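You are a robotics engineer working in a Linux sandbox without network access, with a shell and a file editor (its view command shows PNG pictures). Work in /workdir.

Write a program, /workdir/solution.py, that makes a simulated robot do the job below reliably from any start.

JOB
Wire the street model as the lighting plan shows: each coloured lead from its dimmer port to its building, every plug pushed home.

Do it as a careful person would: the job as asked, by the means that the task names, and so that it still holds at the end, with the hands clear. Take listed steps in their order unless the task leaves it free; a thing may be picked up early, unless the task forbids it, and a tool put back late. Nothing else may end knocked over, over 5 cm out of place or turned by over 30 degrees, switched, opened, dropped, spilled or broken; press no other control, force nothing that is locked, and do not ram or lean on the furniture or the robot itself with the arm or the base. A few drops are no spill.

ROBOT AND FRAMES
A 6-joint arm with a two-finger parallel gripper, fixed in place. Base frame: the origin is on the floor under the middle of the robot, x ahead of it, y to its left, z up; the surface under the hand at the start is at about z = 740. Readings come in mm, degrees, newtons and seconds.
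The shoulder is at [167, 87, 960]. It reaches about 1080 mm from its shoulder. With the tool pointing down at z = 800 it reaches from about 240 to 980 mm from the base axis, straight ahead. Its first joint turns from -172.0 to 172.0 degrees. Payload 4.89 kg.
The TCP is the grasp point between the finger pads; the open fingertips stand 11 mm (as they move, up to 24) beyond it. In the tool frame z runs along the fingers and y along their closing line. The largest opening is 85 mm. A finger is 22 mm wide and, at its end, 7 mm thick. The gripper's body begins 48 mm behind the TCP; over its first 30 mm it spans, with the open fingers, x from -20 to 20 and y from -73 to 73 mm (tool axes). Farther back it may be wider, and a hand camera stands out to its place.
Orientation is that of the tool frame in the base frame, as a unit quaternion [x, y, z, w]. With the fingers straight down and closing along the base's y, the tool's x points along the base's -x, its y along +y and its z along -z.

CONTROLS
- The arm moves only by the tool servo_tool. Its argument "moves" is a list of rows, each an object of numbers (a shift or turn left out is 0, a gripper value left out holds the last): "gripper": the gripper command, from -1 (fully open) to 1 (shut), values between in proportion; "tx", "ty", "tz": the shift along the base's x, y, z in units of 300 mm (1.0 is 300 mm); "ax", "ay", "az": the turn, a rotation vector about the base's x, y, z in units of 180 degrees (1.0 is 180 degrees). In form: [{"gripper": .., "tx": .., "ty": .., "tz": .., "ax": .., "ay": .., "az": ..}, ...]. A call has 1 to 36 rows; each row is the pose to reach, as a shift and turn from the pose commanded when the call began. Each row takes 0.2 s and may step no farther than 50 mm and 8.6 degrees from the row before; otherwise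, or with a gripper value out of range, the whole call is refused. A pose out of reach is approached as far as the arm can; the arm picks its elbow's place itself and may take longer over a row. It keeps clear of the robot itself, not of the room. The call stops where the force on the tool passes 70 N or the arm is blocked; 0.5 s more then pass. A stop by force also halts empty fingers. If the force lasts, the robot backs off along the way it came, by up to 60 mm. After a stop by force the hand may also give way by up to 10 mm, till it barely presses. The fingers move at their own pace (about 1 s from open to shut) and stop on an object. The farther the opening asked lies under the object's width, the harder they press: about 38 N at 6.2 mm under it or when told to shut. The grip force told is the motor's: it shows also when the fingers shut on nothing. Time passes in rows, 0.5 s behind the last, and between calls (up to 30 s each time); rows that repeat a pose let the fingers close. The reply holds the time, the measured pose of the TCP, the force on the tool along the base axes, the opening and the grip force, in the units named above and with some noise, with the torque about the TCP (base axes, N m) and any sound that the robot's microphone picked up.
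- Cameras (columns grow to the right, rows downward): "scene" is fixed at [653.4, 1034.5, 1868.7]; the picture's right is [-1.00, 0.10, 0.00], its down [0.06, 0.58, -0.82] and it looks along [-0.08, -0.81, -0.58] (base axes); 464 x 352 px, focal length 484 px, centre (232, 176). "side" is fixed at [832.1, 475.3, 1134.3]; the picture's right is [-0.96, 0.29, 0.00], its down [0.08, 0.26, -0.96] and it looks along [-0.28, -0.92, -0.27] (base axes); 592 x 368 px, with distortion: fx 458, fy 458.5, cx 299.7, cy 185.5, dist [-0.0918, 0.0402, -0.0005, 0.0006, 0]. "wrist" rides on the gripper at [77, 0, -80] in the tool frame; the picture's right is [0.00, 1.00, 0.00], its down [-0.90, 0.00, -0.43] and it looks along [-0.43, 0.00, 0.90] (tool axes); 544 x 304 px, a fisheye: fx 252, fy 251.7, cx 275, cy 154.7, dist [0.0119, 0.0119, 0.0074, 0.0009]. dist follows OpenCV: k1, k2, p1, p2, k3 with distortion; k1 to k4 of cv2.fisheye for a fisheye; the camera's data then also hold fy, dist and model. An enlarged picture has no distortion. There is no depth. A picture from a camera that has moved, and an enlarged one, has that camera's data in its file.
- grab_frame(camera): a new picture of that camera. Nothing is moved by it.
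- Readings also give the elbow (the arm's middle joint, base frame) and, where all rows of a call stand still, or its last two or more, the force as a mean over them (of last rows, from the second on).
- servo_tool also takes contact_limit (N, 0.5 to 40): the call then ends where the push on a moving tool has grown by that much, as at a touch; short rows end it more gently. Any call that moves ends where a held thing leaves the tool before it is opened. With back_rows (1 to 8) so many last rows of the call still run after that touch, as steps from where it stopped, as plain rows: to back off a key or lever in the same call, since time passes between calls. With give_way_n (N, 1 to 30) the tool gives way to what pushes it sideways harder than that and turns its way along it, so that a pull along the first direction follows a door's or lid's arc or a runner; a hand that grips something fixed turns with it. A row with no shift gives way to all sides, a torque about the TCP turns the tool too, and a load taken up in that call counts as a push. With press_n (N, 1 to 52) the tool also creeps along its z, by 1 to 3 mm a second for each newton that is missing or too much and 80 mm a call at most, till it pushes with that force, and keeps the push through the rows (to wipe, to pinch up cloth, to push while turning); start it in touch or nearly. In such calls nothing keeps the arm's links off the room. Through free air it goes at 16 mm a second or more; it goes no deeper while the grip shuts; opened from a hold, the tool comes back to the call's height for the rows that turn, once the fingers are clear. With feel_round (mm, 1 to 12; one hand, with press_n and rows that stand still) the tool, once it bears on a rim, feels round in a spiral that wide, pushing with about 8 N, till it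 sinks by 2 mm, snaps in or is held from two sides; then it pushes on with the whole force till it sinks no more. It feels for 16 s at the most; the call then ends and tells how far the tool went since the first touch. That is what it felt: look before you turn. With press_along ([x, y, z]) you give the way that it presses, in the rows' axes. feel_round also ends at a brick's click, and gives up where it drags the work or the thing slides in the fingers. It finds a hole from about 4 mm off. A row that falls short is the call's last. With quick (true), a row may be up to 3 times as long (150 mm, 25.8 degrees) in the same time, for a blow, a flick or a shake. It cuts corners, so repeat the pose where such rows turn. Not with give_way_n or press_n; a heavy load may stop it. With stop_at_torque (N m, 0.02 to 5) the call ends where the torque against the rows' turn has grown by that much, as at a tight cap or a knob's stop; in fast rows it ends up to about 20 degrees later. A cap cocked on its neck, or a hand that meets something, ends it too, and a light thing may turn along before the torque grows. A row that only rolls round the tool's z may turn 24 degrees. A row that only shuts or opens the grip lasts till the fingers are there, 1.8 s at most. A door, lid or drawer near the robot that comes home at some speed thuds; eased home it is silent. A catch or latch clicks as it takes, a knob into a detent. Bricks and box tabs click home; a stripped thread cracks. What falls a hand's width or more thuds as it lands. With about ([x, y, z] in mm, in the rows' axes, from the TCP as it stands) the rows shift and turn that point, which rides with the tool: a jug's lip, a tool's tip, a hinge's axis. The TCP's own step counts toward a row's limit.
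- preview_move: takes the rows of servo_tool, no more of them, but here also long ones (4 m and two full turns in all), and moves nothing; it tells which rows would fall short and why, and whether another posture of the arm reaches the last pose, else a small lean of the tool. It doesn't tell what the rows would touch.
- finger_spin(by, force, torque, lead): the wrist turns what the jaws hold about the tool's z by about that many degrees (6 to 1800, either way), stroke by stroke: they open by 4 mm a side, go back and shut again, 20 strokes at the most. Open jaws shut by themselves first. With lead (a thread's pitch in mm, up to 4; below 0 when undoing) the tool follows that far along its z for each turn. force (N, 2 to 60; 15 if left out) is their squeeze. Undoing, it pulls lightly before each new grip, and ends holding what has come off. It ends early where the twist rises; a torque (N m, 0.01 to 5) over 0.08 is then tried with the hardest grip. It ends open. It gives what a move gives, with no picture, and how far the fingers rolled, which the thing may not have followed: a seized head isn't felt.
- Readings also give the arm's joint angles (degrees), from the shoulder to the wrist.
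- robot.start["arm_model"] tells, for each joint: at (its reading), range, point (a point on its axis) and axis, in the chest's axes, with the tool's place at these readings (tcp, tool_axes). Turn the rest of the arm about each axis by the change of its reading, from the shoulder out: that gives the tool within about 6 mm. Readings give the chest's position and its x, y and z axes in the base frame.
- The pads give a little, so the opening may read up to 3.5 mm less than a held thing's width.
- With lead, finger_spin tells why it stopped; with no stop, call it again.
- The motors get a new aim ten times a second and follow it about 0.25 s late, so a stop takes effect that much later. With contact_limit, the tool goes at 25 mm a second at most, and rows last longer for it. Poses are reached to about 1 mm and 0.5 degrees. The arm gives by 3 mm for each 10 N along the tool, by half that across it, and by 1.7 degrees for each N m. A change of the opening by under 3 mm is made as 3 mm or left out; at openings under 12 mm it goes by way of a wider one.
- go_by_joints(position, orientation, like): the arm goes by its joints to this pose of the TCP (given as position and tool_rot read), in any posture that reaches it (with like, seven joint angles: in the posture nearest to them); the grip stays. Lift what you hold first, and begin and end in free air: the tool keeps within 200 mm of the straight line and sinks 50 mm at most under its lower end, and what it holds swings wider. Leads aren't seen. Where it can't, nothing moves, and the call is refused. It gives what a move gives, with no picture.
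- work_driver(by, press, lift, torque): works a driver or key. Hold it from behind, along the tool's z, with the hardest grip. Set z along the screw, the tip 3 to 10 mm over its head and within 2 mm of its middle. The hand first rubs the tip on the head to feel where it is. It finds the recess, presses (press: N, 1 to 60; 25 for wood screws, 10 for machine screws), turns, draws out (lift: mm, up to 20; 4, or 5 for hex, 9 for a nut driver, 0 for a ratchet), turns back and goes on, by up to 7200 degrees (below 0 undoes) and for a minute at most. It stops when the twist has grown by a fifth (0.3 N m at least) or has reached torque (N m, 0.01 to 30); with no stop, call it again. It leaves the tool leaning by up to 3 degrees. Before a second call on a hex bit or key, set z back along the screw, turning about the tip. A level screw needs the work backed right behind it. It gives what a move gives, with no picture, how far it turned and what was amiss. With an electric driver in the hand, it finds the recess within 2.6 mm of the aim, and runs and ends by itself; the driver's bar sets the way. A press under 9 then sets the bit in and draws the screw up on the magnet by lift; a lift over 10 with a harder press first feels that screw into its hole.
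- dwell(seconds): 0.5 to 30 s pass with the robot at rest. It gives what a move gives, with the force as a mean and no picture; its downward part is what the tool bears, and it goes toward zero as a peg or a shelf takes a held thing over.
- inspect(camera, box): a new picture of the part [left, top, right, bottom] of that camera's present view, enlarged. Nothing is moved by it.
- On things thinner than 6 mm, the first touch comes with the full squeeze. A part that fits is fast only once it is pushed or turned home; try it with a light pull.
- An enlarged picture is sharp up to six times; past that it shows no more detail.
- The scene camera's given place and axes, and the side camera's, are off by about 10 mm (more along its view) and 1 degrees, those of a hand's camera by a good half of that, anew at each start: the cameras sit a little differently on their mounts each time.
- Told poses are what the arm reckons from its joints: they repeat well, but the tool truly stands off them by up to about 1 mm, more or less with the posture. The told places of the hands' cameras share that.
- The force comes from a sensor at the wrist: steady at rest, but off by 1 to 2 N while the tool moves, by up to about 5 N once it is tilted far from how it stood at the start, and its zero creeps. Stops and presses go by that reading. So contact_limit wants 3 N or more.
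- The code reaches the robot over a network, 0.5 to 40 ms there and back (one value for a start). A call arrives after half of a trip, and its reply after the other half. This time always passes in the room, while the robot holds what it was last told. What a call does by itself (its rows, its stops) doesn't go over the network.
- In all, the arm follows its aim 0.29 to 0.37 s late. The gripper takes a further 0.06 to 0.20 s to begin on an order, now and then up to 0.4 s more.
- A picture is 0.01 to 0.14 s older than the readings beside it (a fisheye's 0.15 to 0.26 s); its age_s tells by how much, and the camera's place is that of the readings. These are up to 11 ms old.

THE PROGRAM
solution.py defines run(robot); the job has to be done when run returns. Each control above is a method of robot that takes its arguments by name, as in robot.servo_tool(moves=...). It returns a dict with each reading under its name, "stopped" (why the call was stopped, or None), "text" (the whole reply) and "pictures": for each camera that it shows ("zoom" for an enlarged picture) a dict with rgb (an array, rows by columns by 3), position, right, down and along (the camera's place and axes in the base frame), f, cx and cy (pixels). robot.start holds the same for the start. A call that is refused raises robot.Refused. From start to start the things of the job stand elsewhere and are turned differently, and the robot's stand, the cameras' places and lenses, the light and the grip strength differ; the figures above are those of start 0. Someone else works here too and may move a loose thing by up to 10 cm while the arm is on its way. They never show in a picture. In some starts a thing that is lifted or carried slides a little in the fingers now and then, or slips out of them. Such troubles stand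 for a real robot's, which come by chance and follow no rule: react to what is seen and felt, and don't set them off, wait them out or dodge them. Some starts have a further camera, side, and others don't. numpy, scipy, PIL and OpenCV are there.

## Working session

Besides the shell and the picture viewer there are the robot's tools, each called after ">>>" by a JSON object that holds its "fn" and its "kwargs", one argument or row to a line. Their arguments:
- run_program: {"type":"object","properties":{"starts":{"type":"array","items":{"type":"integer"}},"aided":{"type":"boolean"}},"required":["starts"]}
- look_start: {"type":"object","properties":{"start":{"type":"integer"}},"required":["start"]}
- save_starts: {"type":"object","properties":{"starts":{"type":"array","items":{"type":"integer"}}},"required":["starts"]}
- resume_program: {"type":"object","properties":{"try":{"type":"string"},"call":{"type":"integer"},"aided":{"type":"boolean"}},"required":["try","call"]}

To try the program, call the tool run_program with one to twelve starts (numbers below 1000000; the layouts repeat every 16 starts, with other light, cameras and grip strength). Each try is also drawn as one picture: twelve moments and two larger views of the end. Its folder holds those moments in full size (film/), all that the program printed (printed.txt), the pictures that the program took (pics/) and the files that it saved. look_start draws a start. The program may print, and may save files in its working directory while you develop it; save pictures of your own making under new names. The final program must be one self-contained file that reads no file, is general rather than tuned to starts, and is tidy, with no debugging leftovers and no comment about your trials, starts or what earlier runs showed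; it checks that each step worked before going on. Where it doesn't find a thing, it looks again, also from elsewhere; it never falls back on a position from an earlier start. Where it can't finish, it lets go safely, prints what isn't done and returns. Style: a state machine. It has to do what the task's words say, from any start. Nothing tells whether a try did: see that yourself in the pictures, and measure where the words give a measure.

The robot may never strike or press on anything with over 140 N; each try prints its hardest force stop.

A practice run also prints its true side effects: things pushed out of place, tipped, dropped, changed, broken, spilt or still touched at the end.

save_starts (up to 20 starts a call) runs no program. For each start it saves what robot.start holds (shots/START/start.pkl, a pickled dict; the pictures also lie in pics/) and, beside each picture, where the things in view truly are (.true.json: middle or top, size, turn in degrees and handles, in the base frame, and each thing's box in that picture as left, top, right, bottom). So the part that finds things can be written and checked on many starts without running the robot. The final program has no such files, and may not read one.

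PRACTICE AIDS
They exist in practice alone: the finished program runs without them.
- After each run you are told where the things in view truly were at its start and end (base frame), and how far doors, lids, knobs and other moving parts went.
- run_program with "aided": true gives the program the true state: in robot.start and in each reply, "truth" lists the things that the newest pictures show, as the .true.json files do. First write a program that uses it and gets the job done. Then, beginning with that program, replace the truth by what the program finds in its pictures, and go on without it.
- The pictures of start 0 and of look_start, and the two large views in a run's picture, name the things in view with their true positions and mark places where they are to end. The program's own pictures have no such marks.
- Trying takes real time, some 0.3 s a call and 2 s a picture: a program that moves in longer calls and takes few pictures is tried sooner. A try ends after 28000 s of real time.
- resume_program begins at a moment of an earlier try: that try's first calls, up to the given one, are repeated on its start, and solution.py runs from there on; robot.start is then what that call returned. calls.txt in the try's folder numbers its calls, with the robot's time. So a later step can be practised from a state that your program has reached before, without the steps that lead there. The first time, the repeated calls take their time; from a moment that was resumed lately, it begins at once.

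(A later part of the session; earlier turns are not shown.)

```bash
cd /workdir && cat dev/p7_job.py
```

```text
# ---------------------------------------------------------------- the job

# Places on the table to search, as (x, y, half of the side): on the left (1), right (-1) and in front.
ZONES = {1: (50.0, 430.0, 270.0), -1: (50.0, -400.0, 270.0), 0: (-60.0, 20.0, 270.0)}
# Where to measure the sockets from, as (y, yaw, tilt).
SOCKET_SIGHTS = ((0, 0, 50), (0, 35, 50), (185, 0, 50), (185, -30, 30), (0, 0, 25), (0, -35, 50),
                 (-155, 0, 50), (-155, 30, 30))
FORWARD = heading(0.0)
# A held plug is carried at this height, and on this track in front of the model.
CARRY_HEIGHT = 95.0
TRACK_X = -70.0
# A lead's loose plug has to be this far forward, or it would catch on the model's corner.
CLEAR_X = -15.0
# From up to FARTHEST_X, a lead is towed there by its held plug, which has to go TAIL_LAG farther.
FARTHEST_X = 110.0
TAIL_LAG = 85.0
TOW_X = -120.0
# The loose plug comes to rest about this far to the side of the port that takes the other.
OPEN_LAG = 300.0
DRAG_HEIGHT = 25.0
# A lead that is held this high by a plug hangs free.
HOIST_HEIGHT = 470.0
# Laid down, its other plug lands off the place where it hung, by (x, outward). That depends on
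# whether it is laid to the side that its cord bends to.
LANDING = {True: (40.0, 0.0), False: (-90.0, 70.0)}
# The way that lays a hanging lead down straight, as (share of the way along the table, height).
LAYING_ARC = ((0.0, HOIST_HEIGHT), (0.0, 425.0), (0.23, 385.0), (0.56, 300.0), (0.86, 170.0),
              (1.0, CARRY_HEIGHT))
# After so many setbacks a lead is given up, and the whole job.
MOST_SETBACKS = 12
MOST_IN_ALL = 50


def wall_y(side):
    """Where the model ends on its left (1) or right (-1)."""
    return MODEL_BOXES[0][1][1] if side > 0 else MODEL_BOXES[2][0][1]


@dataclass(frozen=True)
class Lead:
    """A lead as a survey shows it, and how often loose leads lie across it."""
    colour: str
    survey: Survey
    covered: int

    @property
    def middle(self):
        return map_places(self.survey.masks[self.colour]).mean(0)

    @property
    def side(self):
        return 1 if self.middle[1] > 0 else -1

    @cached_property
    def plugs(self):
        """The plugs that are in sight: first the one at the uncovered end, or that nearer to the model."""
        return sorted(self.survey.plugs(self.colour), key=lambda plug: (
            -self.survey.uncut_from(self.colour, plug) if self.covered else self.side * plug.centre[1]))

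    @property
    def ends(self):
        """Where the plugs lie, or else the rearmost place at which the lead is seen."""
        places = map_places(self.survey.masks[self.colour])
        return np.array([plug.centre for plug in self.plugs] or [places[np.argmax(places[:, 0])]])

    @property
    def behind(self):
        """Whether a plug lies so far back that it would catch on the model's corner."""
        return self.ends[:, 0].max() > CLEAR_X + 10.0

    @property
    def towable(self):
        """Whether the lead will follow its inner plug along the table and leave the other within reach."""
        return (not self.covered and len(self.plugs) == 2
                and all(plug.centre[0] < FARTHEST_X and plug.axis[0] > 0.3 for plug in self.plugs))


def cheapest_first(options):
    return [option for _, option in sorted(options, key=lambda pair: pair[0])]


def trail(start, goal, ends):
    """The poses of a straight drag, where the lead's ends then lie, and how slack it got on the way.

    The hand turns as the lead does.
    """
    way, slack, first = [], 0.0, ends - start.point
    lengths = np.linalg.norm(first, axis=1)
    for point in np.linspace(start.point, goal, 12):
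        distances = np.linalg.norm(ends - point, axis=1)
        slack = max(slack, np.mean(lengths - distances))
        ends = point + (ends - point) * np.minimum(1.0, lengths / distances)[:, None]
        turned = np.mean([wrap(yaw_of(end - point) - yaw_of(was)) for end, was in zip(ends, first)])
        way.append(Pose(point, start.yaw + np.clip(turned, -50.0, 50.0), 0.0))
    return way, ends, slack


class Job:
    """The state machine: each state is a method that returns the next one, or None at the end."""

    def __init__(self, robot):
        self.arm = Arm(robot)
        self.room = Room(self.arm)
        self.names = {}
        self.wiring = {}
        self.setbacks = Counter()
        self.drags = Counter()
        self.misses = []
        self.sides = {}
        self.bends = {}
        self.hung_at = {}
        self.surveys = []
        self.colour = None
        self.socket = None
        self.plug = None
        self.lead = None
        self.pinch = None
        self.hold = None

    def run(self):
        state = self.find_model
        while state:
            try:
                state = state()
            except (Trouble, self.arm.robot.Refused) as trouble:
                print(f"{state.__name__}: {trouble}")
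                self.setbacks[self.colour] += 1
                self.misses += [self.plug.centre] if self.plug else []
                state = self.after_trouble(state)

    def empty_sockets(self, colour):
        return [socket for socket in self.wiring[colour] if socket not in self.room.filled]

    def filled_socket(self):
        return next(socket for socket in self.wiring[self.colour] if socket in self.room.filled)

    def loose(self, but):
        """The leads that aren't plugged in at all."""
        return [colour for colour in self.wiring if colour != but and len(self.empty_sockets(colour)) == 2]

    def lead_in(self, survey, colour):
        return Lead(colour, survey, survey.crossings_over(colour, self.loose(but=colour)))

    def wanted(self):
        """The leads to go on with: one that is plugged in at one end only, or else all the rest."""
        left = [c for c in self.wiring if self.empty_sockets(c) and self.setbacks[c] < MOST_SETBACKS]
        return [c for c in left if len(self.empty_sockets(c)) == 1] or left

    # ---- learning the scene

    def find_model(self):
        arm = self.arm
        arm.frame, arm.mount = Frame((0.0, 0.0, TABLE_Z), 0.0), np.zeros(6)
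        ahead = float(np.clip(yaw_of(arm.pose.point), -50.0, 50.0))
        others = sorted((-60.0, -20.0, 20.0, 60.0), key=lambda azimuth: abs(azimuth - ahead))
        for azimuth in [ahead, *others][self.setbacks[None]:]:
            arm.move(self.room.over(arm.pose, 320.0),
                     Pose(540.0 * heading(azimuth) + 480.0 * UP, azimuth, 0.0), opening=85.0, rest=2)
            frame, score = find_dimmer(arm.wide_view())
            if score > 0.62:
                arm.frame = frame
                return self.measure_model
        return self.finish

    def measure_model(self):
        """Finds the sockets from several sides, which also tells how the camera sits."""
        arm, sightings, views = self.arm, [], []
        for y, yaw, tilt in SOCKET_SIGHTS:
            pose = sight_pose(np.array([0.0, y, SOCKET_Z]), 220.0, yaw, tilt)
            arm.move(*([] if views else [pose.at_height(400.0)]), pose, rest=3)
            views.append(arm.told_view((125, 4, 425, 304)))
            view = arm.placed(views[-1])
            holes = [find_hole(view, place, 15.0 if len(views) < 3 else 7.0) for place in socket_places()]
            sightings += [(views[-1], k, view.project(hole)) for k, hole in enumerate(holes) if hole is not None]
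            if len(sightings) < 2 * len(views):
                raise Trouble("the sockets aren't where the dimmer seemed to be")
            arm.frame, arm.mount, misfit = fit_model(sightings, arm.frame)
        if misfit > 1.5 or len({k for _, k, _ in sightings}) < len(SOCKET_Y):
            raise Trouble("the sockets don't fit the model")
        square_on = {y: view for (y, yaw, tilt), view in zip(SOCKET_SIGHTS, views) if (yaw, tilt) == (0, 50)}
        for socket in BUILDINGS:
            nearest = min(square_on, key=lambda y: abs(y - SOCKET_Y[socket]))
            self.names[socket] = name_on_model(arm.placed(square_on[nearest]), socket)
        return self.read_plan

    def read_plan(self):
        for y, half_width, yaw in ((0, 370, 0), (120, 300, 0), (-120, 300, 0), (0, 420, 20), (0, 420, -20)):
            self.room.go(sight_pose(np.array([310.0, y, 160.0]), 520.0, yaw, 56.0), rest=2)
            found = read_plan(self.arm.picture_of(
                [(290, y + side, z) for side in (-half_width, half_width) for z in (0, 280)]), self.names)
            if found:
                card, self.wiring = found
                self.room.card = Solid(*CARD_BOX, card)
                return self.choose
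        raise Trouble("the plan can't be read")

    # ---- looking at the leads

    def look_at_zone(self, zone, yaw):
        x, y, half = zone
        target = np.array([x, y, 0.0])
        poses = (sight_pose(target, max(2 * half, 420.0), yaw, tilt) for tilt in range(15, 60, 5))
        pose = next((p for p in poses if self.arm.reaches(p) and self.room.clearance(p) > 15.0), None)
        if pose is None:
            return None
        self.room.go(pose, lowest=120.0, opening=OPENING, rest=2)
        square = np.array([(a, b, 0.0) for a in (-1, 1) for b in (-1, 1)])
        tiles = target + (square[:, None] + 1.1 * square) * half / 2 if half > 200 else [target + square * half]
        return Survey([self.arm.picture_of(tile) for tile in tiles], self.room.screens)

    def look_closely(self, point, pose):
        self.room.go(pose, opening=OPENING, rest=3)
        view = self.arm.picture_of([point + 65.0 * heading(a) for a in range(0, 360, 45)])
        return view, Survey([view], self.room.screens)

    def choose(self):
        """Looks for the next plug to take, or else for a cord by which to move one."""
        wanted, self.plug = self.wanted(), None
        if not wanted:
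            return self.verify
        if len(self.empty_sockets(wanted[0])) == 1:
            self.colour = wanted[0]
            return self.find_other_end
        known = [side for side in (1, -1) if any(self.sides.get(c, side) == side for c in wanted)]
        for yaw, sides in ((0.0, known), (0.0, ZONES), (30.0, ZONES), (-30.0, ZONES)):
            nearest_first = sorted(sides, key=lambda side: abs(ZONES[side][1] - self.arm.pose.point[1]))
            self.surveys = list(filter(None, (self.look_at_zone(ZONES[side], yaw) for side in nearest_first)))
            state = self.surveys and self.plan_step(wanted)
            if state:
                return state
        print(f"no way to take the {' or '.join(wanted)} lead")
        self.setbacks.update({colour: 4 for colour in wanted})
        self.misses.clear()
        self.drags.clear()
        return self.choose

    def takeable(self, survey, colour, plug):
        missed = sum(np.linalg.norm(place - plug.centre) < 12.0 for place in self.misses)
        pose = missed < 2 and inside_table(plug.centre) > 0.0 and self.room.plug_grasp(survey, colour, plug, 7.0)
        return bool(pose and self.room.sight_pair(plug.centre, pose.yaw))

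    def awkwardness(self, plug):
        """How badly placed for the hand a plug would be if it came to lie about there."""
        grasp = plug_pose(plug, 5.0)
        return max(0.0, 42.0 - self.room.clearance(grasp)) / 12.0 + 3.0 * (not self.arm.reaches(grasp, 30.0))

    def crowding(self, side, y, sockets):
        """How badly the cords of these sockets would crowd a loose plug that lies at y."""
        room = min((side * (y - SOCKET_Y[k]) for k in sockets), default=OPEN_LAG)
        return np.interp(room, (20, 45, 75), (4, 0.7, 0))

    def hindrance(self, lead, leads):
        """How much it would disturb or crowd the other leads to take this one first."""
        others = [other for other in leads if other is not lead]
        crossed = sum(0 < other.middle[1] / lead.middle[1] < 1 for other in others)
        crowding = [self.crowding(other.side, SOCKET_Y[self.wiring[other.colour][0]] + other.side * OPEN_LAG,
                                  self.wiring[lead.colour]) for other in others]
        return 8.0 * lead.covered + crossed + max(crowding, default=0.0)

    def plan_step(self, wanted):
        """Settles which lead comes next, and returns the state that begins on it, or None."""
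        surveys = {c: max(self.surveys, key=lambda survey: survey.masks[c].sum()) for c in wanted}
        leads = [self.lead_in(survey, c) for c, survey in surveys.items() if survey.masks[c].sum() > 1000]
        self.sides.update({lead.colour: lead.side for lead in leads})
        for lead in sorted(leads, key=lambda lead: self.hindrance(lead, leads)):
            self.lead, self.colour, self.socket = lead, lead.colour, self.wiring[lead.colour][0]
            free = [plug for plug in lead.plugs if self.takeable(lead.survey, lead.colour, plug)]
            first_free = bool(free) and len(lead.plugs) == 2 and free[0] is lead.plugs[0]
            ready = first_free and (lead.towable or lead.covered)
            if not ready and self.drags[lead.colour] < (4 if not free else 1 if lead.behind else 0):
                self.pinch = self.choose_pinch(lead)
                if self.pinch:
                    return self.drag
            if free:
                self.plug = free[0]
                self.bends[lead.colour] = np.sign(np.cross(self.plug.axis, lead.middle - self.plug.centre)[2])
                return self.pick
        return None

    def find_other_end(self):
        """Looks for the loose plug of a lead that is plugged in at its other end."""
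        colour, side = self.colour, self.sides[self.colour]
        self.socket, = self.empty_sockets(colour)
        expected = (-40.0, SOCKET_Y[self.filled_socket()] + side * OPEN_LAG, 190.0)
        for survey in filter(None, (self.look_at_zone(zone, 0.0) for zone in (expected, ZONES[0], ZONES[side]))):
            if survey.masks[colour].any():
                self.lead = self.lead_in(survey, colour)
                self.plug = next(iter(self.lead.plugs), None)
            if self.plug:
                break
        if colour in self.hung_at:
            drift = (self.plug.centre[0] if self.plug else TABLE[0, 0] - 50.0) - self.hung_at.pop(colour)
            self.bends[colour] = side if drift > (LANDING[True][0] + LANDING[False][0]) / 2 else -side
        if self.plug and not self.lead.covered and self.takeable(self.lead.survey, colour, self.plug):
            return self.pick
        return self.unplug

    def clutter(self):
        """A function that tells for places on the table how much of the other loose leads lies near."""
        mask = union(survey.leads(self.loose(but=self.colour)) for survey in self.surveys)
        near = cv2.GaussianBlur(grown(mask, 20).astype(np.float32), (0, 0), 8)
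        return lambda places: sample(near, map_pixels(np.reshape(places, (1, -1, 3)))).mean()

    # ---- moving a lead by its cord

    def choose_pinch(self, lead):
        """A pose on the cord, or None: near its middle to draw the lead forward, else near one plug."""
        places, directions = lead.survey.cord(lead.colour)
        distances = np.linalg.norm(places[:, None] - lead.ends, axis=2)
        if lead.behind:
            costs = 0.4 * distances[:, 0] - 1.4 * distances.min(1)
        else:
            costs = abs(distances[:, self.drags[lead.colour] % len(lead.ends)] - 70.0)
        order = np.argsort(costs)[::3]
        return self.room.cord_grasp(lead.survey, lead.colour, places[order], directions[order], 7.0)

    def drag_way(self, lead, start):
        """The way from a pinch that trails a lead's plugs to a free place off the model's corner."""
        distances = np.linalg.norm(lead.ends - start.point, axis=1)
        trailing, clutter, options = lead.ends[distances < distances.min() + 70.0], self.clutter(), []
        for x, out in itertools.product(np.arange(-270.0, 0.0, 20.0), np.arange(-60.0, 360.0, 20.0)):
            goal = np.array([x, wall_y(lead.side) + lead.side * out, DRAG_HEIGHT])
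            way, ends, slack = trail(start.at_height(DRAG_HEIGHT), goal, trailing)
            inner = ends[np.argmin(lead.side * ends[:, 1])]
            plug = Plug(inner * (1, 1, 0) + PLUG_R * UP, unit((inner - goal) * (1, 1, 0)))
            cost = (np.linalg.norm(goal - start.point) / 100.0 + slack / 15.0
                    + max(0.0, 40.0 - np.linalg.norm(ends - trailing, axis=1).max()) / 10.0
                    + max(0.0, ends[:, 0].max() - CLEAR_X + 10.0) / 40.0
                    + max(0.0, TOW_X + 15.0 - ends[:, 0].min()) / 10.0
                    + self.awkwardness(plug) + 1.4 * clutter(ends))
            options.append((cost, way))
        return next((way for way in cheapest_first(options) if self.room.passable([start, *way])), None)

    def pinch_cord(self, rough):
        arm, room, colour = self.arm, self.room, self.colour
        sights = room.close_sights(rough.point, rough.yaw)
        if not sights:
            raise Trouble(f"the {colour} cord can't be seen from nearby")
        _, close = self.look_closely(rough.point, sights[0][1])
        places, directions = close.cord(colour)
        distances = np.linalg.norm(places - rough.point, axis=1)
        order = [k for k in np.argsort(distances)[::2] if distances[k] < 40.0]
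        pose = room.cord_grasp(close, colour, places[order], directions[order], 4.0)
        if pose is None:
            raise Trouble(f"the {colour} cord can't be pinched where it was seen")
        room.go(pose.at_height(25.0))
        free_force = arm.force
        if arm.feel(-20.0 * UP, 4.0, 6.0) or not arm.feel(-9.0 * UP, 0.7, 4.0):
            raise Trouble("the fingertips didn't find the table beside the cord")
        arm.ease_off(free_force)
        if not 1.0 < arm.grip(0.0) < 5.0:
            raise Trouble(f"the {colour} cord isn't between the fingers")

    def drag(self):
        """Draws a loose lead forward by its cord, so that its plugs come free."""
        arm = self.arm
        self.drags[self.colour] += 1
        self.pinch_cord(self.pinch)
        way = self.drag_way(self.lead, arm.pose)
        if way is None:
            raise Trouble(f"there is no room to drag the {self.colour} lead")
        arm.move(*way, way[-1].at_height(8.0), pace=0.4)
        self.let_go()
        return self.choose

    # ---- plugging in

    def pick(self):
        arm, room, colour, rough = self.arm, self.room, self.colour, self.plug
        sights = sorted(room.sight_pair(rough.centre, yaw_of(rough.axis)), key=lambda p: abs(wrap(p.yaw - arm.pose.yaw)))
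        views, surveys = zip(*[self.look_closely(rough.centre, pose) for pose in sights])
        plug = sighted_plug(surveys, colour, rough.centre)
        plug = plug and fit_plug(views, [survey.grey for survey in surveys], colour, plug)
        poses = [plug and room.plug_grasp(survey, colour, plug, 4.0) for survey in surveys]
        if not all(poses):
            raise Trouble(f"the {colour} plug can't be taken where it was seen")
        self.take(plug, max(poses, key=lambda pose: pose.point[2]))
        arm.move(room.over(arm.pose, CARRY_HEIGHT), pace=0.5)
        self.check_held()
        if len(self.empty_sockets(colour)) == 1:
            return self.carry
        return self.tow if self.lead.towable and rough is self.lead.plugs[0] else self.hoist

    def take(self, plug, pose):
        arm = self.arm
        self.room.go(pose.shifted(20.0 * UP), opening=OPENING)
        arm.move_exactly(pose.shifted(20.0 * UP))
        if arm.feel(-20.0 * UP, 3.0, 6.0) and arm.measured.point[2] > pose.point[2] + 1.5:
            raise Trouble(f"the fingers met something over the {self.colour} plug")
        if abs(arm.grip(0.0) - 2 * PLUG_R) > 1.1:
            raise Trouble(f"the fingers didn't close on the {self.colour} plug")
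        self.hold = Hold.of(plug, arm.measured)

    def holds_plug(self):
        return self.hold is not None and abs(self.arm.gap - 2 * PLUG_R) < 1.1

    def check_held(self):
        if not self.holds_plug():
            raise Trouble(f"the {self.colour} plug isn't between the fingers")

    def tow(self):
        """Draws the lead tail first, till its other plug is clear of the model's front corner."""
        trailing, side = self.lead.plugs[1].centre * (1, 1, 0), self.lead.side
        if trailing[0] < CLEAR_X + 10.0:
            return self.carry
        stage = np.array([TOW_X + TAIL_LAG, side * max(side * trailing[1], side * wall_y(side) + 115.0), 0.0])
        way = unit(stage - trailing)
        yaw = float(np.clip(yaw_of(-way), -45.0, 45.0))
        apart = np.clip((self.plug.centre - trailing) @ heading(yaw_of(self.plug.axis) + 90.0), -45.0, 45.0)
        goal = stage + TAIL_LAG * way + apart * heading(yaw + 90.0) + CARRY_HEIGHT * UP
        goal[0] = np.clip(goal[0], TOW_X, TRACK_X)
        self.room.go(self.room.drawn_in(Pose(goal, yaw, self.hold.pitch), side * 90.0), CARRY_HEIGHT, pace=0.5)
        self.check_held()
        return self.carry

    def lane(self):
        """The way that lays the hanging lead down toward its socket, with its other plug on a free place."""
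        colour, end, clutter, options = self.colour, self.at_socket(-TRACK_X), self.clutter(), []
        for side, span, x in itertools.product((1, -1), (300.0, 265.0, 230.0), (-50.0, -70.0, -90.0, -110.0)):
            drift, out = LANDING[side == self.bends[colour]]
            start = np.array([x - drift, end.point[1] + side * span, 0.0])
            way = [Pose(start + share * (end.point - start), -side * 90.0, end.pitch).at_height(height)
                   for share, height in LAYING_ARC]
            plug = Plug(start + (drift, side * out, PLUG_R), heading(side * 60.0))
            cost = (4.0 * clutter(plug.centre + plane((-20, -30, 0), (10, 0, 0), (0, 10, 0), 5, 7))
                    + clutter([pose.point for pose in way]) + self.awkwardness(plug)
                    + self.crowding(side, plug.centre[1], self.room.filled)
                    + (300.0 - span) / 50.0 + abs(x - TRACK_X) / 60.0 + max(0.0, abs(start[0] - TRACK_X) - 55.0) / 15.0
                    + 0.5 * (side != self.bends[colour]) + 0.4 * self.setbacks[colour] * (side == self.sides[colour]))
            options.append((cost, way))
        return next((way for way in cheapest_first(options)
                     if self.arm.reaches(way[0]) and self.room.passable(way)), None)

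    def hoist(self):
        """Lifts the whole lead by the held plug, which draws it out of any other, and lays it straight."""
        arm, room = self.arm, self.room
        way = self.lane()
        if way is None:
            raise Trouble(f"there is no room to lay the {self.colour} lead out")
        middle = np.clip(self.lead.middle, (TRACK_X, -np.inf, 0.0), (40.0, np.inf, 0.0))
        top = room.over(Pose(middle, arm.pose.yaw, self.hold.pitch), HOIST_HEIGHT)
        room.go(top.at_height(190.0), CARRY_HEIGHT, pace=0.5, rest=3)
        if arm.feel(top.point - arm.pose.point, 10.0, 5.0):
            raise Trouble(f"the {self.colour} lead is caught")
        room.go(way[0], HOIST_HEIGHT, pace=0.3, rest=5)
        arm.move(way[1], pace=0.1)
        arm.move(*way[2:], pace=0.35)
        self.sides[self.colour], self.hung_at[self.colour] = 1 if way[0].yaw < 0 else -1, way[0].point[0]
        self.check_held()
        return self.carry

    def at_socket(self, distance):
        """The pose that has the held plug's middle at a distance in front of its socket."""
        return self.hold.pose_for(socket_places()[self.socket] - distance * FORWARD)

    def carry(self):
        """Comes to the socket along the track, so that the cord stays off the other plugs."""
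        arm, room = self.arm, self.room
        if arm.pose.point[0] > TRACK_X + 10.0:
            room.go(arm.pose.shifted((TRACK_X - arm.pose.point[0]) * FORWARD), CARRY_HEIGHT, pace=0.5)
        room.go(self.at_socket(-TRACK_X).at_height(CARRY_HEIGHT), CARRY_HEIGHT, pace=0.5)
        arm.move(self.at_socket(PIN + 20.0).at_height(55.0), self.at_socket(PIN + 14.0), pace=0.4)
        self.check_held()
        return self.plug_in

    def plug_in(self):
        arm = self.arm
        arm.move_exactly(self.at_socket(PIN + 5.0))
        free_force = arm.force
        arm.feel((PIN + 5.0 - BODY + 7.0) * FORWARD, 1.5, 24.0)
        home = arm.heard_snap()
        if not home and self.holds_plug():
            arm.follow([arm.pose] * 3, press_n=40.0, feel_round=5.0,
                       press_along=list(map(float, arm.frame.axes @ FORWARD)))
            home = arm.heard_snap()
        arm.ease_off(free_force)
        if not home and self.holds_plug():
            self.room.filled.pop(self.socket, None)
            arm.move(self.at_socket(PIN + 15.0), pace=0.2)
            raise Trouble(f"the {self.colour} plug didn't go home")
        self.room.filled[self.socket] = self.colour
        return self.withdraw

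    def gaps(self, sockets):
        """How far the plugs in these sockets stand out, seen from above (None for no plug)."""
        y = SOCKET_Y[list(sockets)]
        self.room.go(sight_pose(np.array([-30.0, y.mean(), SOCKET_Z]), 290.0, 0.0, 5.0), rest=3)
        view = self.arm.picture_of([(x, side, SOCKET_Z) for x in (-110, 10) for side in (y.min() - 40, y.max() + 40)])
        grey = table_grey(view, unhidden(view, self.room.screens))
        return {k: plug_gap(view, grey, self.room.filled[k], k) for k in sockets}

    def check_plug(self):
        return self.mend(self.gaps([self.socket])) or self.choose

    def verify(self):
        for group in (BUILDINGS[:3], PORTS, BUILDINGS[3:]):
            sockets = [k for k in group if k in self.room.filled]
            state = sockets and self.mend(self.gaps(sockets))
            if state:
                return state
        return self.finish

    def mend(self, gaps):
        """The state that deals with the first plug that isn't home, or None."""
        for socket, gap in gaps.items():
            if gap is None or gap > 3.0:
                self.colour, self.socket = self.room.filled[socket], socket
                print(f"the {self.colour} plug isn't home")
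                self.setbacks[self.colour] += 1
                if gap is None or self.setbacks[self.colour] >= MOST_SETBACKS:
                    del self.room.filled[socket]
                    return self.choose
                self.plug = Plug(socket_places()[socket] - (BODY + gap) * FORWARD, FORWARD)
                return self.press_home
        return None

    def press_home(self):
        self.take(self.plug, plug_pose(self.plug, 5.0))
        return self.plug_in

    def unplug(self):
        """Draws a lead's only plugged end out again, to lay the lead out afresh."""
        arm, colour = self.arm, self.colour
        self.setbacks[colour] += 1
        self.socket = self.filled_socket()
        plug = Plug(socket_places()[self.socket] - BODY * FORWARD, FORWARD)
        self.take(plug, plug_pose(plug, 5.0))
        arm.move(arm.pose.shifted(-35.0 * FORWARD), pace=0.06)
        self.check_held()
        del self.room.filled[self.socket]
        return self.hoist

    def put_back(self):
        """Lays the held plug on a free place of the table again, within its cord's reach."""
        colour, clutter, options = self.colour, self.clutter(), []
        if len(self.empty_sockets(colour)) == 1:
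            places = [(side, SOCKET_Y[self.filled_socket()] + side * OPEN_LAG) for side in (1, -1)]
        else:
            side = self.sides[colour]
            places = [(side, wall_y(side) + side * out) for out in (170.0, 210.0, 130.0)]
        for (side, y), x in itertools.product(places, (-90.0, -60.0)):
            pose = Pose(np.array([x, y, 25.0]), side * 55.0, 5.0)
            options.append((2.0 * clutter(pose.point) + self.crowding(side, y, self.room.filled)
                            + 0.5 * (side != self.sides[colour])
                            + 9.0 * (not self.room.can_take(pose.at_height(2.0), 15.0)), (side, pose)))
        self.sides[colour], pose = cheapest_first(options)[0]
        self.room.go(pose, CARRY_HEIGHT, pace=0.5)
        return self.set_down

    def set_down(self):
        self.arm.move(self.arm.pose.at_height(min(self.arm.pose.point[2], 45.0)), pace=0.5)
        self.arm.feel((2.0 - self.arm.pose.point[2]) * UP, 2.0, 4.0)
        return self.withdraw

    def let_go(self):
        self.hold = None
        self.arm.grip(OPENING)
        self.arm.move(self.room.over(self.arm.pose, 110.0), pace=0.6)

    # ---- ending

    def worn_out(self):
        return sum(self.setbacks.values()) >= MOST_IN_ALL

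    def after_trouble(self, failed):
        """The state that lays down whatever is held, ready for another attempt."""
        if not self.wiring:
            return self.find_model if self.setbacks[None] < 4 else self.finish
        if failed == self.withdraw and self.worn_out():
            return self.finish
        if not self.hold or self.arm.gap < PLUG_R or failed in (self.set_down, self.unplug):
            return self.withdraw
        return self.set_down if failed in (self.pick, self.put_back) else self.put_back

    def withdraw(self):
        self.let_go()
        if self.worn_out():
            return self.finish
        return self.check_plug if self.socket in self.room.filled else self.choose

    def finish(self):
        if not self.wiring:
            print("not done: the model or its plan wasn't found, so nothing is wired")
        for colour in self.wiring:
            if self.empty_sockets(colour):
                print(f"not done: {len(self.empty_sockets(colour))} of the {colour} lead's plugs aren't in")
        return None


def run(robot):
    Job(robot).run()
```

```bash
cd /workdir && cat dev/p1_model.py dev/p2_colour.py dev/p3_plan.py dev/p4_leads.py
```

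```text
# ---------------------------------------------------------------- finding the model

def correlation(image, pattern, region):
    """How well pattern fits image at each pixel (-1 to 1), compared over region only."""
    weight = region.astype(np.float32) / region.sum()
    pattern = pattern - (pattern * weight).sum()
    mean = cv2.filter2D(image, -1, weight)
    spread = np.maximum(cv2.filter2D(image * image, -1, weight) - mean * mean, 0) + 60.0
    return (cv2.filter2D(image, -1, pattern * weight)
            / np.sqrt(spread * (pattern * pattern * weight).sum()))


def find_dimmer(view, reach=1100.0, step=4.0):
    """The model's rough frame from a picture taken from above, and how well it fits (0 to 1).

    It looks for the dimmer's dark top between the two light streets, with its five numerals.
    """
    count, half, behind_front = int(2 * reach / step), int(140 / step), 30.0
    grid = plane((-reach, -reach, TABLE_Z + DIMMER_TOP), (step, 0, 0), (0, step, 0), count, count)
    top = view.sample(grid, view.rgb.mean(2).astype(np.float32))
    usable = view.shows(grid, 25) & (unit(grid - view.place)[..., 2] < -0.55)

    def match(yaw):
        local = plane((-half * step, -half * step, 0), (step, 0, 0), (0, step, 0),
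                      2 * half + 1, 2 * half + 1) @ turn("z", yaw)
        x, y = local[..., 0] + behind_front, local[..., 1]
        numerals = (abs(x - 19) < 12) & (abs((y + 18) % 36 - 18) < 7) & (abs(y) < 85)
        pattern = np.where(abs(y) > 98, 1.0, 0.8 * numerals).astype(np.float32)
        pattern = cv2.GaussianBlur(pattern, (0, 0), 0.8)
        whole = (x > 2) & (x < np.where(abs(y) < 88, 76, 56)) & (abs(y) < 130)
        strip = (x > 4) & (x < 48) & (abs(y) < 86)
        score = np.minimum(correlation(top, pattern, whole), correlation(top, pattern, strip))
        score *= usable & (grid @ heading(yaw) > 200)
        best = np.unravel_index(np.argmax(score), score.shape)
        return score[best], yaw, grid[best]

    rough = max(map(match, range(-180, 180, 6)), key=lambda m: m[0])[1]
    score, yaw, point = max(map(match, range(rough - 5, rough + 6)), key=lambda m: m[0])
    return Frame(point - behind_front * heading(yaw) - DIMMER_TOP * UP, yaw), float(score)


def socket_places():
    return np.stack([np.zeros(len(SOCKET_Y)), SOCKET_Y, np.full(len(SOCKET_Y), SOCKET_Z)], 1)


def find_hole(view, guess, span):
    """The middle of a socket's dark hole on the model's front within span of guess, or None."""
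    step, half = 0.25, 26
    count = 2 * (half + int(span / step)) + 1
    corner = guess + np.array([0.0, 1.0, 1.0]) * step * (count // 2)
    grid = plane(corner, (0, -step, 0), (0, 0, -step), count, count)
    if not view.shows(guess, 10):
        return None
    grey = view.sample(grid).mean(2).astype(np.float32)
    rows, columns = np.mgrid[-half:half + 1, -half:half + 1]
    radius = np.hypot(rows, columns) * step
    scores = cv2.matchTemplate(grey, (radius > 3.2).astype(np.float32), cv2.TM_CCOEFF_NORMED)
    _, score, _, (left, top) = cv2.minMaxLoc(scores)
    patch = grey[top:top + 2 * half + 1, left:left + 2 * half + 1]
    light, dark = np.median(patch[(radius > 5) & (radius < 6.5)]), np.median(patch[radius < 2])
    if score < 0.85 or dark > 0.6 * light:
        return None
    weight = np.clip((light - patch) / (light - dark) - 0.15, 0, 0.7) * (radius < 5)
    return (grid[top:top + 2 * half + 1, left:left + 2 * half + 1]
            * weight[..., None]).sum((0, 1)) / weight.sum()


def fit_model(sightings, frame):
    """Fits the model's frame and the camera's mount to (told view, socket, pixel) sightings.

    Returns both, and the median misfit in pixels.
    """
    views = {id(view): view for view, _, _ in sightings}
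    sockets = socket_places()

    def misfit(x):
        seen = {key: view.corrected(x[4:]).project(Frame(x[:3], x[3]).to_base(sockets))
                for key, view in views.items()}
        errors = [seen[id(view)][socket] - pixel for view, socket, pixel in sightings]
        prior = np.r_[(x[2] - TABLE_Z) / 10.0, x[4:7] / 20.0, x[7:] / 2.0]
        return np.concatenate(errors + [prior])

    fit = least_squares(misfit, np.r_[frame.origin, frame.yaw, np.zeros(6)], loss="soft_l1",
                        f_scale=0.5)
    errors = np.linalg.norm(fit.fun[:2 * len(sightings)].reshape(-1, 2), axis=1)
    return Frame(fit.x[:3], fit.x[3]), fit.x[4:], float(np.median(errors))


# ---------------------------------------------------------------- colours

# Each colour as a multiple of the table's grey under the same light.
TINTS = {"red": (1.30, 0.42, 0.36), "blue": (0.39, 0.65, 1.19), "yellow": (1.45, 1.19, 0.28),
         "green": (0.42, 0.94, 0.54), "white": (1.68, 1.65, 1.59)}


def tint(scaled, colour):
    """How much of the colour each pixel holds (about 0 to 1), with grey scaled to 1."""
    pure = np.array(TINTS[colour], np.float32)
    light = scaled.mean(-1)
    hue = scaled - light[..., None]
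    strength = np.linalg.norm(hue, axis=-1) + 1e-6
    if colour == "white":
        return np.where(strength < 0.13 * light, (light - 1.0) / (pure.mean() - 1.0), 0.0)
    pure = pure - pure.mean()
    along = hue @ unit(pure)
    return np.where(along > 0.92 * strength, along / np.linalg.norm(pure), 0.0)


def parts(mask, least=1):
    """The connected parts of a mask with at least so many pixels, the largest first."""
    count, labels, stats, _ = cv2.connectedComponentsWithStats(mask.astype(np.uint8))
    areas = stats[:, cv2.CC_STAT_AREA]
    return [labels == k for k in sorted(range(1, count), key=lambda k: -areas[k]) if areas[k] >= least]


def grown(mask, radius):
    return cv2.dilate(mask.astype(np.uint8), disc(radius)) > 0


def depth_in(mask):
    """Each pixel's distance from the mask's outside."""
    return cv2.distanceTransform(mask.astype(np.uint8), cv2.DIST_L2, cv2.DIST_MASK_PRECISE)


def pixels_of(mask):
    return np.argwhere(mask)[:, ::-1] + 0.5


# ---------------------------------------------------------------- reading the plan

# The card leans back. Places on it are measured to the left of its middle, and up its slope.
CARD_LEAN = math.radians(30.0)
CARD_BOX = ((-10, -210, 0), (180, 210, 264))
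BAR_ENDS = np.array([126.0, -37.0])
ROWS_UP = 217.5 - 33.8 * np.arange(5)


def on_card(card, left, up):
    left, up = np.broadcast_arrays(left, up)
    return card.to_base(np.stack([up * math.sin(CARD_LEAN), left, 4.5 + up * math.cos(CARD_LEAN)], -1))


def find_bar(view, colour):
    """The pixels of both ends of the plan's drawing of a lead, the left one first, or None."""
    rgb = view.rgb.astype(np.float32)
    light = rgb.mean(2)
    paper = np.median(rgb[light >= np.percentile(light, 92)], axis=0)
    for bar in parts(tint(1.6 * rgb / paper, colour) > 0.45, 150)[:6]:
        if np.median(light[grown(bar, 6) & ~grown(bar, 3)]) < 0.8 * paper.mean():
            continue
        depth = depth_in(bar)
        blocks = parts(depth > 0.62 * depth.max())
        if len(blocks) == 2:
            ends = np.array([pixels_of(grown(b, 0.6 * depth.max()) & bar).mean(0) for b in blocks])
            if np.linalg.norm(ends[0] - ends[1]) > 8 * depth.max():
                return ends[np.argsort(-view.ray(ends)[:, 1])]
    return None


def find_card(view):
    """The card's frame and the colours of its rows from the top down, or None.

    The white lead's row is the one that the four coloured drawings leave free.
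    """
    bars = {colour: find_bar(view, colour) for colour in COLOURS if colour != "white"}
    if any(bar is None for bar in bars.values()):
        return None
    order = sorted(bars, key=lambda colour: -view.ray(bars[colour].mean(0))[2])
    seen = np.array([bars[colour] for colour in order])

    def fit(white_row):
        up = np.delete(ROWS_UP, white_row)[:, None]
        return least_squares(lambda x: (view.project(on_card(Frame((*x[:2], 0), x[2]), BAR_ENDS, up))
                                        - seen).ravel(), (250.0, 0.0, 0.0))

    fits = [fit(row) for row in range(len(ROWS_UP))]
    white_row = int(np.argmin([f.cost for f in fits]))
    best = fits[white_row]
    if np.abs(best.fun).max() > 0.03 * np.linalg.norm(seen[0, 0] - seen[0, 1]):
        return None
    order.insert(white_row, "white")
    return Frame((*best.x[:2], 0), best.x[2]), order


def word_shape(view, grid):
    """The ink of the word on a grid of points, cut out and scaled to a standard size."""
    grey = view.sample(grid).mean(2).astype(np.float32)
    light, dark = np.percentile(grey, (75, 3))
    ink = np.clip((light - grey) / max(light - dark, 1.0), 0, 1)
    rows = parts((ink > 0.5).mean(1)[:, None] > 0.08)
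    if not rows:
        return np.zeros(24 * 120)
    ink = ink[rows[0][:, 0]]
    columns = np.flatnonzero((ink > 0.5).mean(0) > 0.08)
    shape = cv2.resize(ink[:, columns[0]:columns[-1] + 1], (120, 24), interpolation=cv2.INTER_AREA)
    shape = cv2.GaussianBlur(shape, (0, 0), 1.5)
    return unit((shape - shape.mean()).ravel())


def name_on_model(view, socket):
    return word_shape(view, plane((0, SOCKET_Y[socket] + 27, 64.5), (0, -0.2, 0), (0, 0, -0.2), 270, 85))


def name_on_card(view, card, row):
    return word_shape(view, on_card(card, np.arange(-55, -206, -0.5),
                                    ROWS_UP[row] + np.arange(16, -16, -0.5)[:, None]))


def read_plan(view, names):
    """The card's frame and each colour's (port, building) sockets, or None if it is unclear.

    The words on the card are compared with names, the words over the buildings' sockets.
    """
    found = find_card(view)
    if found is None:
        return None
    card, colours = found
    words = np.array([name_on_card(view, card, row) for row in range(len(colours))])
    likeness = words @ np.array([names[socket] for socket in BUILDINGS]).T
    rows, columns = linear_sum_assignment(-likeness)
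    if likeness[rows, columns].min() < 0.5 or (likeness.argmax(1) != columns).any():
        return None
    return card, {colours[r]: (PORTS[r], BUILDINGS[c]) for r, c in zip(rows, columns)}


# ---------------------------------------------------------------- finding the leads

MAP = plane((340.0, 660.0, 4.0), (0, -1, 0), (-1, 0, 0), 1320, 580).astype(np.float32)


def map_pixels(points):
    return (MAP[0, 0, :2] - np.asarray(points)[..., :2])[..., ::-1] + 0.5


def map_places(mask):
    return MAP[mask].astype(float)


def union(masks):
    return np.any([np.zeros(MAP.shape[:2], bool), *masks], axis=0)


def inside_table(points):
    """How far points lie inside the table's edge."""
    return np.minimum(points[..., :2] - TABLE[0], TABLE[1] - points[..., :2]).min(-1)


@dataclass(frozen=True)
class Plug:
    centre: np.ndarray
    axis: np.ndarray

    def miss(self, origin, rays):
        """By how much each ray passes the body and the boot, and where along the plug."""
        depths = rays @ (self.centre - origin)
        points = origin - self.centre + rays[:, None] * (depths[:, None] + np.arange(-26, 26, 0.5))[..., None]
        along = points @ self.axis
        off = np.linalg.norm(points - along[..., None] * self.axis, axis=-1)
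        boot = np.interp(along, (-BOOT, -BODY), (CORD_R + 0.6, BOOT_R))
        gaps = np.minimum(np.maximum(abs(along) - BODY, off - PLUG_R),
                          np.maximum(abs(along + BODY) - (BOOT - BODY), off - boot))
        nearest = np.arange(len(rays)), gaps.argmin(1)
        return gaps[nearest], along[nearest]


def plug_pattern(yaw):
    """Weights that add up to 1.5 over a plug seen from above, and those of its body alone."""
    local = plane((34, 34, 0), (0, -1, 0), (-1, 0, 0), 69, 69) @ turn("z", yaw)
    along, off = local[..., 0], abs(local[..., 1])
    body = (abs(along) < BODY - 0.5) & (off < PLUG_R - 0.5)
    beside = (abs(along) < BOOT) & (off > PLUG_R + 1.5) & (off < PLUG_R + 4)
    tail = (along < -BODY - 1) & (along > -BOOT - 5) & (off < 2.5)
    ahead = (along > BODY + 1) & (along < BOOT + 5) & (off < PLUG_R)
    shoulders = (along < -BODY - 1.5) & (along > -BOOT) & (off > BOOT_R + 1) & (off < PLUG_R + 1)
    weights = ((body, 1.0), (tail, 0.5), (beside, -0.3), (ahead, -0.4), (shoulders, -0.2))
    return sum(zone * weight / zone.sum() for zone, weight in weights).astype(np.float32), body


PLUG_PATTERNS = {yaw: plug_pattern(yaw) for yaw in range(-180, 180, 4)}


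def table_grey(view, seen):
    """The table's colour in a picture, from the places of the map that it shows."""
    places = MAP[::4, ::4][seen[::4, ::4]]
    places = places[inside_table(places) > 5]
    colours = view.sample(places[None, :30000]) if len(places) else view.rgb
    return np.median(colours, axis=(0, 1)).astype(np.float32)


def unhidden(view, screens):
    """Which places of the map a picture shows, with none of the screens (their corners) in the way."""
    clear = np.ones(view.rgb.shape[:2], np.uint8)
    for corners in screens:
        outline = cv2.convexHull(np.clip(view.project(corners), -2e4, 2e4).astype(np.int32))
        cv2.fillConvexPoly(clear, outline, 0)
    return view.shows(MAP) & (view.sample(MAP, clear) > 0)


class Survey:
    """Where each colour lies on the table, as masks with one pixel to the mm."""

    def __init__(self, views, screens):
        self.masks = {colour: np.zeros(MAP.shape[:2], bool) for colour in COLOURS}
        self.seen = np.zeros(MAP.shape[:2], bool)
        self.camera = views[0].place
        for view in views:
            seen = unhidden(view, screens)
            self.grey = table_grey(view, seen)
            if not seen.any():
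                continue
            window = ndimage.find_objects(seen.astype(int))[0]
            scaled = view.sample(MAP[window]) / self.grey
            on_table = seen[window] & (inside_table(MAP[window]) > 3)
            shade = np.clip(100 * np.where(on_table, scaled.mean(2), 1.0), 70, 250).astype(np.uint8)
            scaled *= 100.0 / cv2.medianBlur(shade, 61)[..., None]
            for colour, mask in self.masks.items():
                mask[window] |= (tint(scaled, colour) > 0.42) & seen[window]
            self.seen |= seen
        for colour, mask in self.masks.items():
            self.masks[colour] = union(parts(mask, 40))
        self.bodies = union(grown(depth_in(mask) > 5.0, 5) for mask in self.masks.values())

    def at_height(self, point, height):
        """The point at another height that the camera sees in line with this one."""
        return point + (self.camera - point) * (height - point[2]) / (self.camera[2] - point[2])

    def leads(self, colours):
        return union(self.masks[colour] for colour in colours)

    def others(self, colour):
        return self.leads(set(COLOURS) - {colour})

    def crossings_over(self, colour, others):
        """How often these other leads lie across a lead, and so cut it into pieces."""
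        mask = self.masks[colour]
        bridged = mask | (grown(self.leads(others), 2) & grown(mask, 14))
        return len(parts(mask)) - sum((part & mask).any() for part in parts(bridged))

    def uncut_from(self, colour, plug):
        """How much of a lead is seen in one piece with this plug, in square mm."""
        return max((part.sum() for part in parts(self.masks[colour])
                    if patch(part, plug.centre, 0.0, PLUG_R, (0, PLUG_R)).any()), default=0)

    def plugs(self, colour):
        mask, found = self.masks[colour].astype(np.float32), []
        for _ in range(4):
            depth = depth_in(mask)
            row, column = np.unravel_index(depth.argmax(), depth.shape)
            if depth.max() < 5.0 or len(found) == 2:
                break
            crop = cv2.getRectSubPix(mask, (101, 101), (float(column), float(row)))
            scores = {yaw: cv2.minMaxLoc(cv2.matchTemplate(crop, pattern, cv2.TM_CCORR))
                      for yaw, (pattern, _) in PLUG_PATTERNS.items()}
            yaw = max(scores, key=lambda y: scores[y][1])
            _, score, _, (left, top) = scores[yaw]
            centre = MAP[row, column] - np.array([top - 16.0, left - 16.0, 0.0])
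            if score > 1.0:
                found.append(Plug(self.at_height(centre, PLUG_R), heading(yaw)))
            ends = map_pixels(centre + np.outer((-10, 10), heading(yaw))).astype(int)
            cv2.line(mask, ends[0], ends[1], 0.0, 15)
        return found

    def cord(self, colour):
        """Places along the middle of a lead's cord, and the cord's direction at each."""
        depth = depth_in(self.masks[colour])
        ridge = (depth > 0.9) & (depth > ndimage.maximum_filter(depth, 3) - 0.3) & ~grown(depth > 4.2, 12)
        places = map_places(ridge)
        directions = []
        for place in places:
            near = places[np.linalg.norm(places - place, axis=1) < 12]
            directions.append(np.linalg.svd(near - near.mean(0))[2][0])
        return places, np.reshape(directions, (-1, 3))


def patch(mask, centre, yaw, along, across):
    """The values of a mask round centre, at these distances along yaw and to both sides of it."""
    places = (centre + np.arange(-along, along + 1)[:, None, None] * heading(yaw)
              + np.r_[np.arange(*across), -np.arange(*across)][None, :, None] * heading(yaw + 90))
    return sample(mask.astype(np.uint8), map_pixels(places)) > 0


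def sighted_plug(surveys, colour, rough):
    """The plug that two close surveys show near a rough place, at the height where they agree."""
    found = [min(survey.plugs(colour), key=lambda p: np.linalg.norm(p.centre - rough), default=None)
             for survey in surveys]
    if any(plug is None or np.linalg.norm(plug.centre - rough) > 30.0 for plug in found):
        return None
    pairs = [[survey.at_height(plug.centre, height) for survey, plug in zip(surveys, found)]
             for height in np.arange(PLUG_R, 50.0)]
    return Plug(np.mean(min(pairs, key=lambda pair: np.linalg.norm(pair[0] - pair[1])), axis=0), found[0].axis)


def fit_plug(views, greys, colour, guess):
    """Fits a plug to its outline in close pictures. Returns None where it doesn't fit."""
    outlines = []
    for view, grey in zip(views, greys):
        amount = cv2.GaussianBlur(tint(view.rgb / grey, colour).astype(np.float32), (0, 0), 1.5)
        inner = view.sample(guess.centre + np.arange(-10, 11)[None, :, None] * guess.axis, amount)
        level = np.clip(100.0 + 100.0 * amount / max(np.median(inner), 0.3), 0, 255).astype(np.uint8)
        outlines.append((view.place, view.ray(pixels_of(cv2.Canny(level, 30, 60, L2gradient=True))[::3])))

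    def plug_at(x):
        return Plug(x[:3], turn("z", x[3]) @ turn("y", -x[4])[:, 0])

    def close_to(plug, origin, rays, band):
        gaps, along = plug.miss(origin, rays)
        return origin, rays[(abs(gaps) < band) & (along > 2.0 - BOOT)]

    # The unknowns are the place, the yaw, the tilt and how much too wide the outline is. At first
    # the plug is held level at the guessed height.
    x = np.r_[guess.centre, yaw_of(guess.axis), 0.0, 0.0]
    for band, flatness in ((7.0, 3.0), (4.0, 0.3), (1.5, 0.1)):
        edges = [close_to(plug_at(x), *outline, band) for outline in outlines]
        if min(len(rays) for _, rays in edges) < 30:
            return None
        fit = least_squares(
            lambda x: np.concatenate([soft(plug_at(x).miss(*edge)[0] - x[5], band / 5.0) for edge in edges]
                                     + [flatness * np.array([x[2] - guess.centre[2], x[4] / 4.0, 3.0 * x[5]])]),
            x, x_scale=(1, 1, 1, 3, 3, 0.3), max_nfev=30)
        x = fit.x
    if np.median(abs(fit.fun)) > 0.35 or x[2] < PLUG_R - 2.5:
        return None
    if x[2] < PLUG_R + 1.3 and abs(x[4]) < 2.5:
        x[2], x[4] = PLUG_R, 0.0
    return plug_at(x)


def soft(errors, scale):
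    """Errors with those beyond scale counting ever less."""
    return np.sign(errors) * scale * np.sqrt(np.log1p((errors / scale) ** 2))


def plug_gap(view, grey, colour, socket):
    """How far the plug in a socket stands out from home, seen from above; None without a plug."""
    step = 0.25
    grid = plane((0, SOCKET_Y[socket] + 10, SOCKET_Z), (0, -step, 0), (-step, 0, 0), 81, 220)
    width = (tint(view.sample(grid) / grey, colour) > 0.35).sum(1) * step
    if width[:int(2 * BODY / step)].mean() < 0.6 * PLUG_R:
        return None
    # A cord that lies across the plug cuts its body into pieces.
    pieces = [np.flatnonzero(part) * step for part in parts(width[:, None] > PLUG_R + BOOT_R, int(3.0 / step))]
    return float(max((rows[-1] + step for rows in pieces if rows[0] < 2 * BODY), default=0.0) - 2 * BODY)
```

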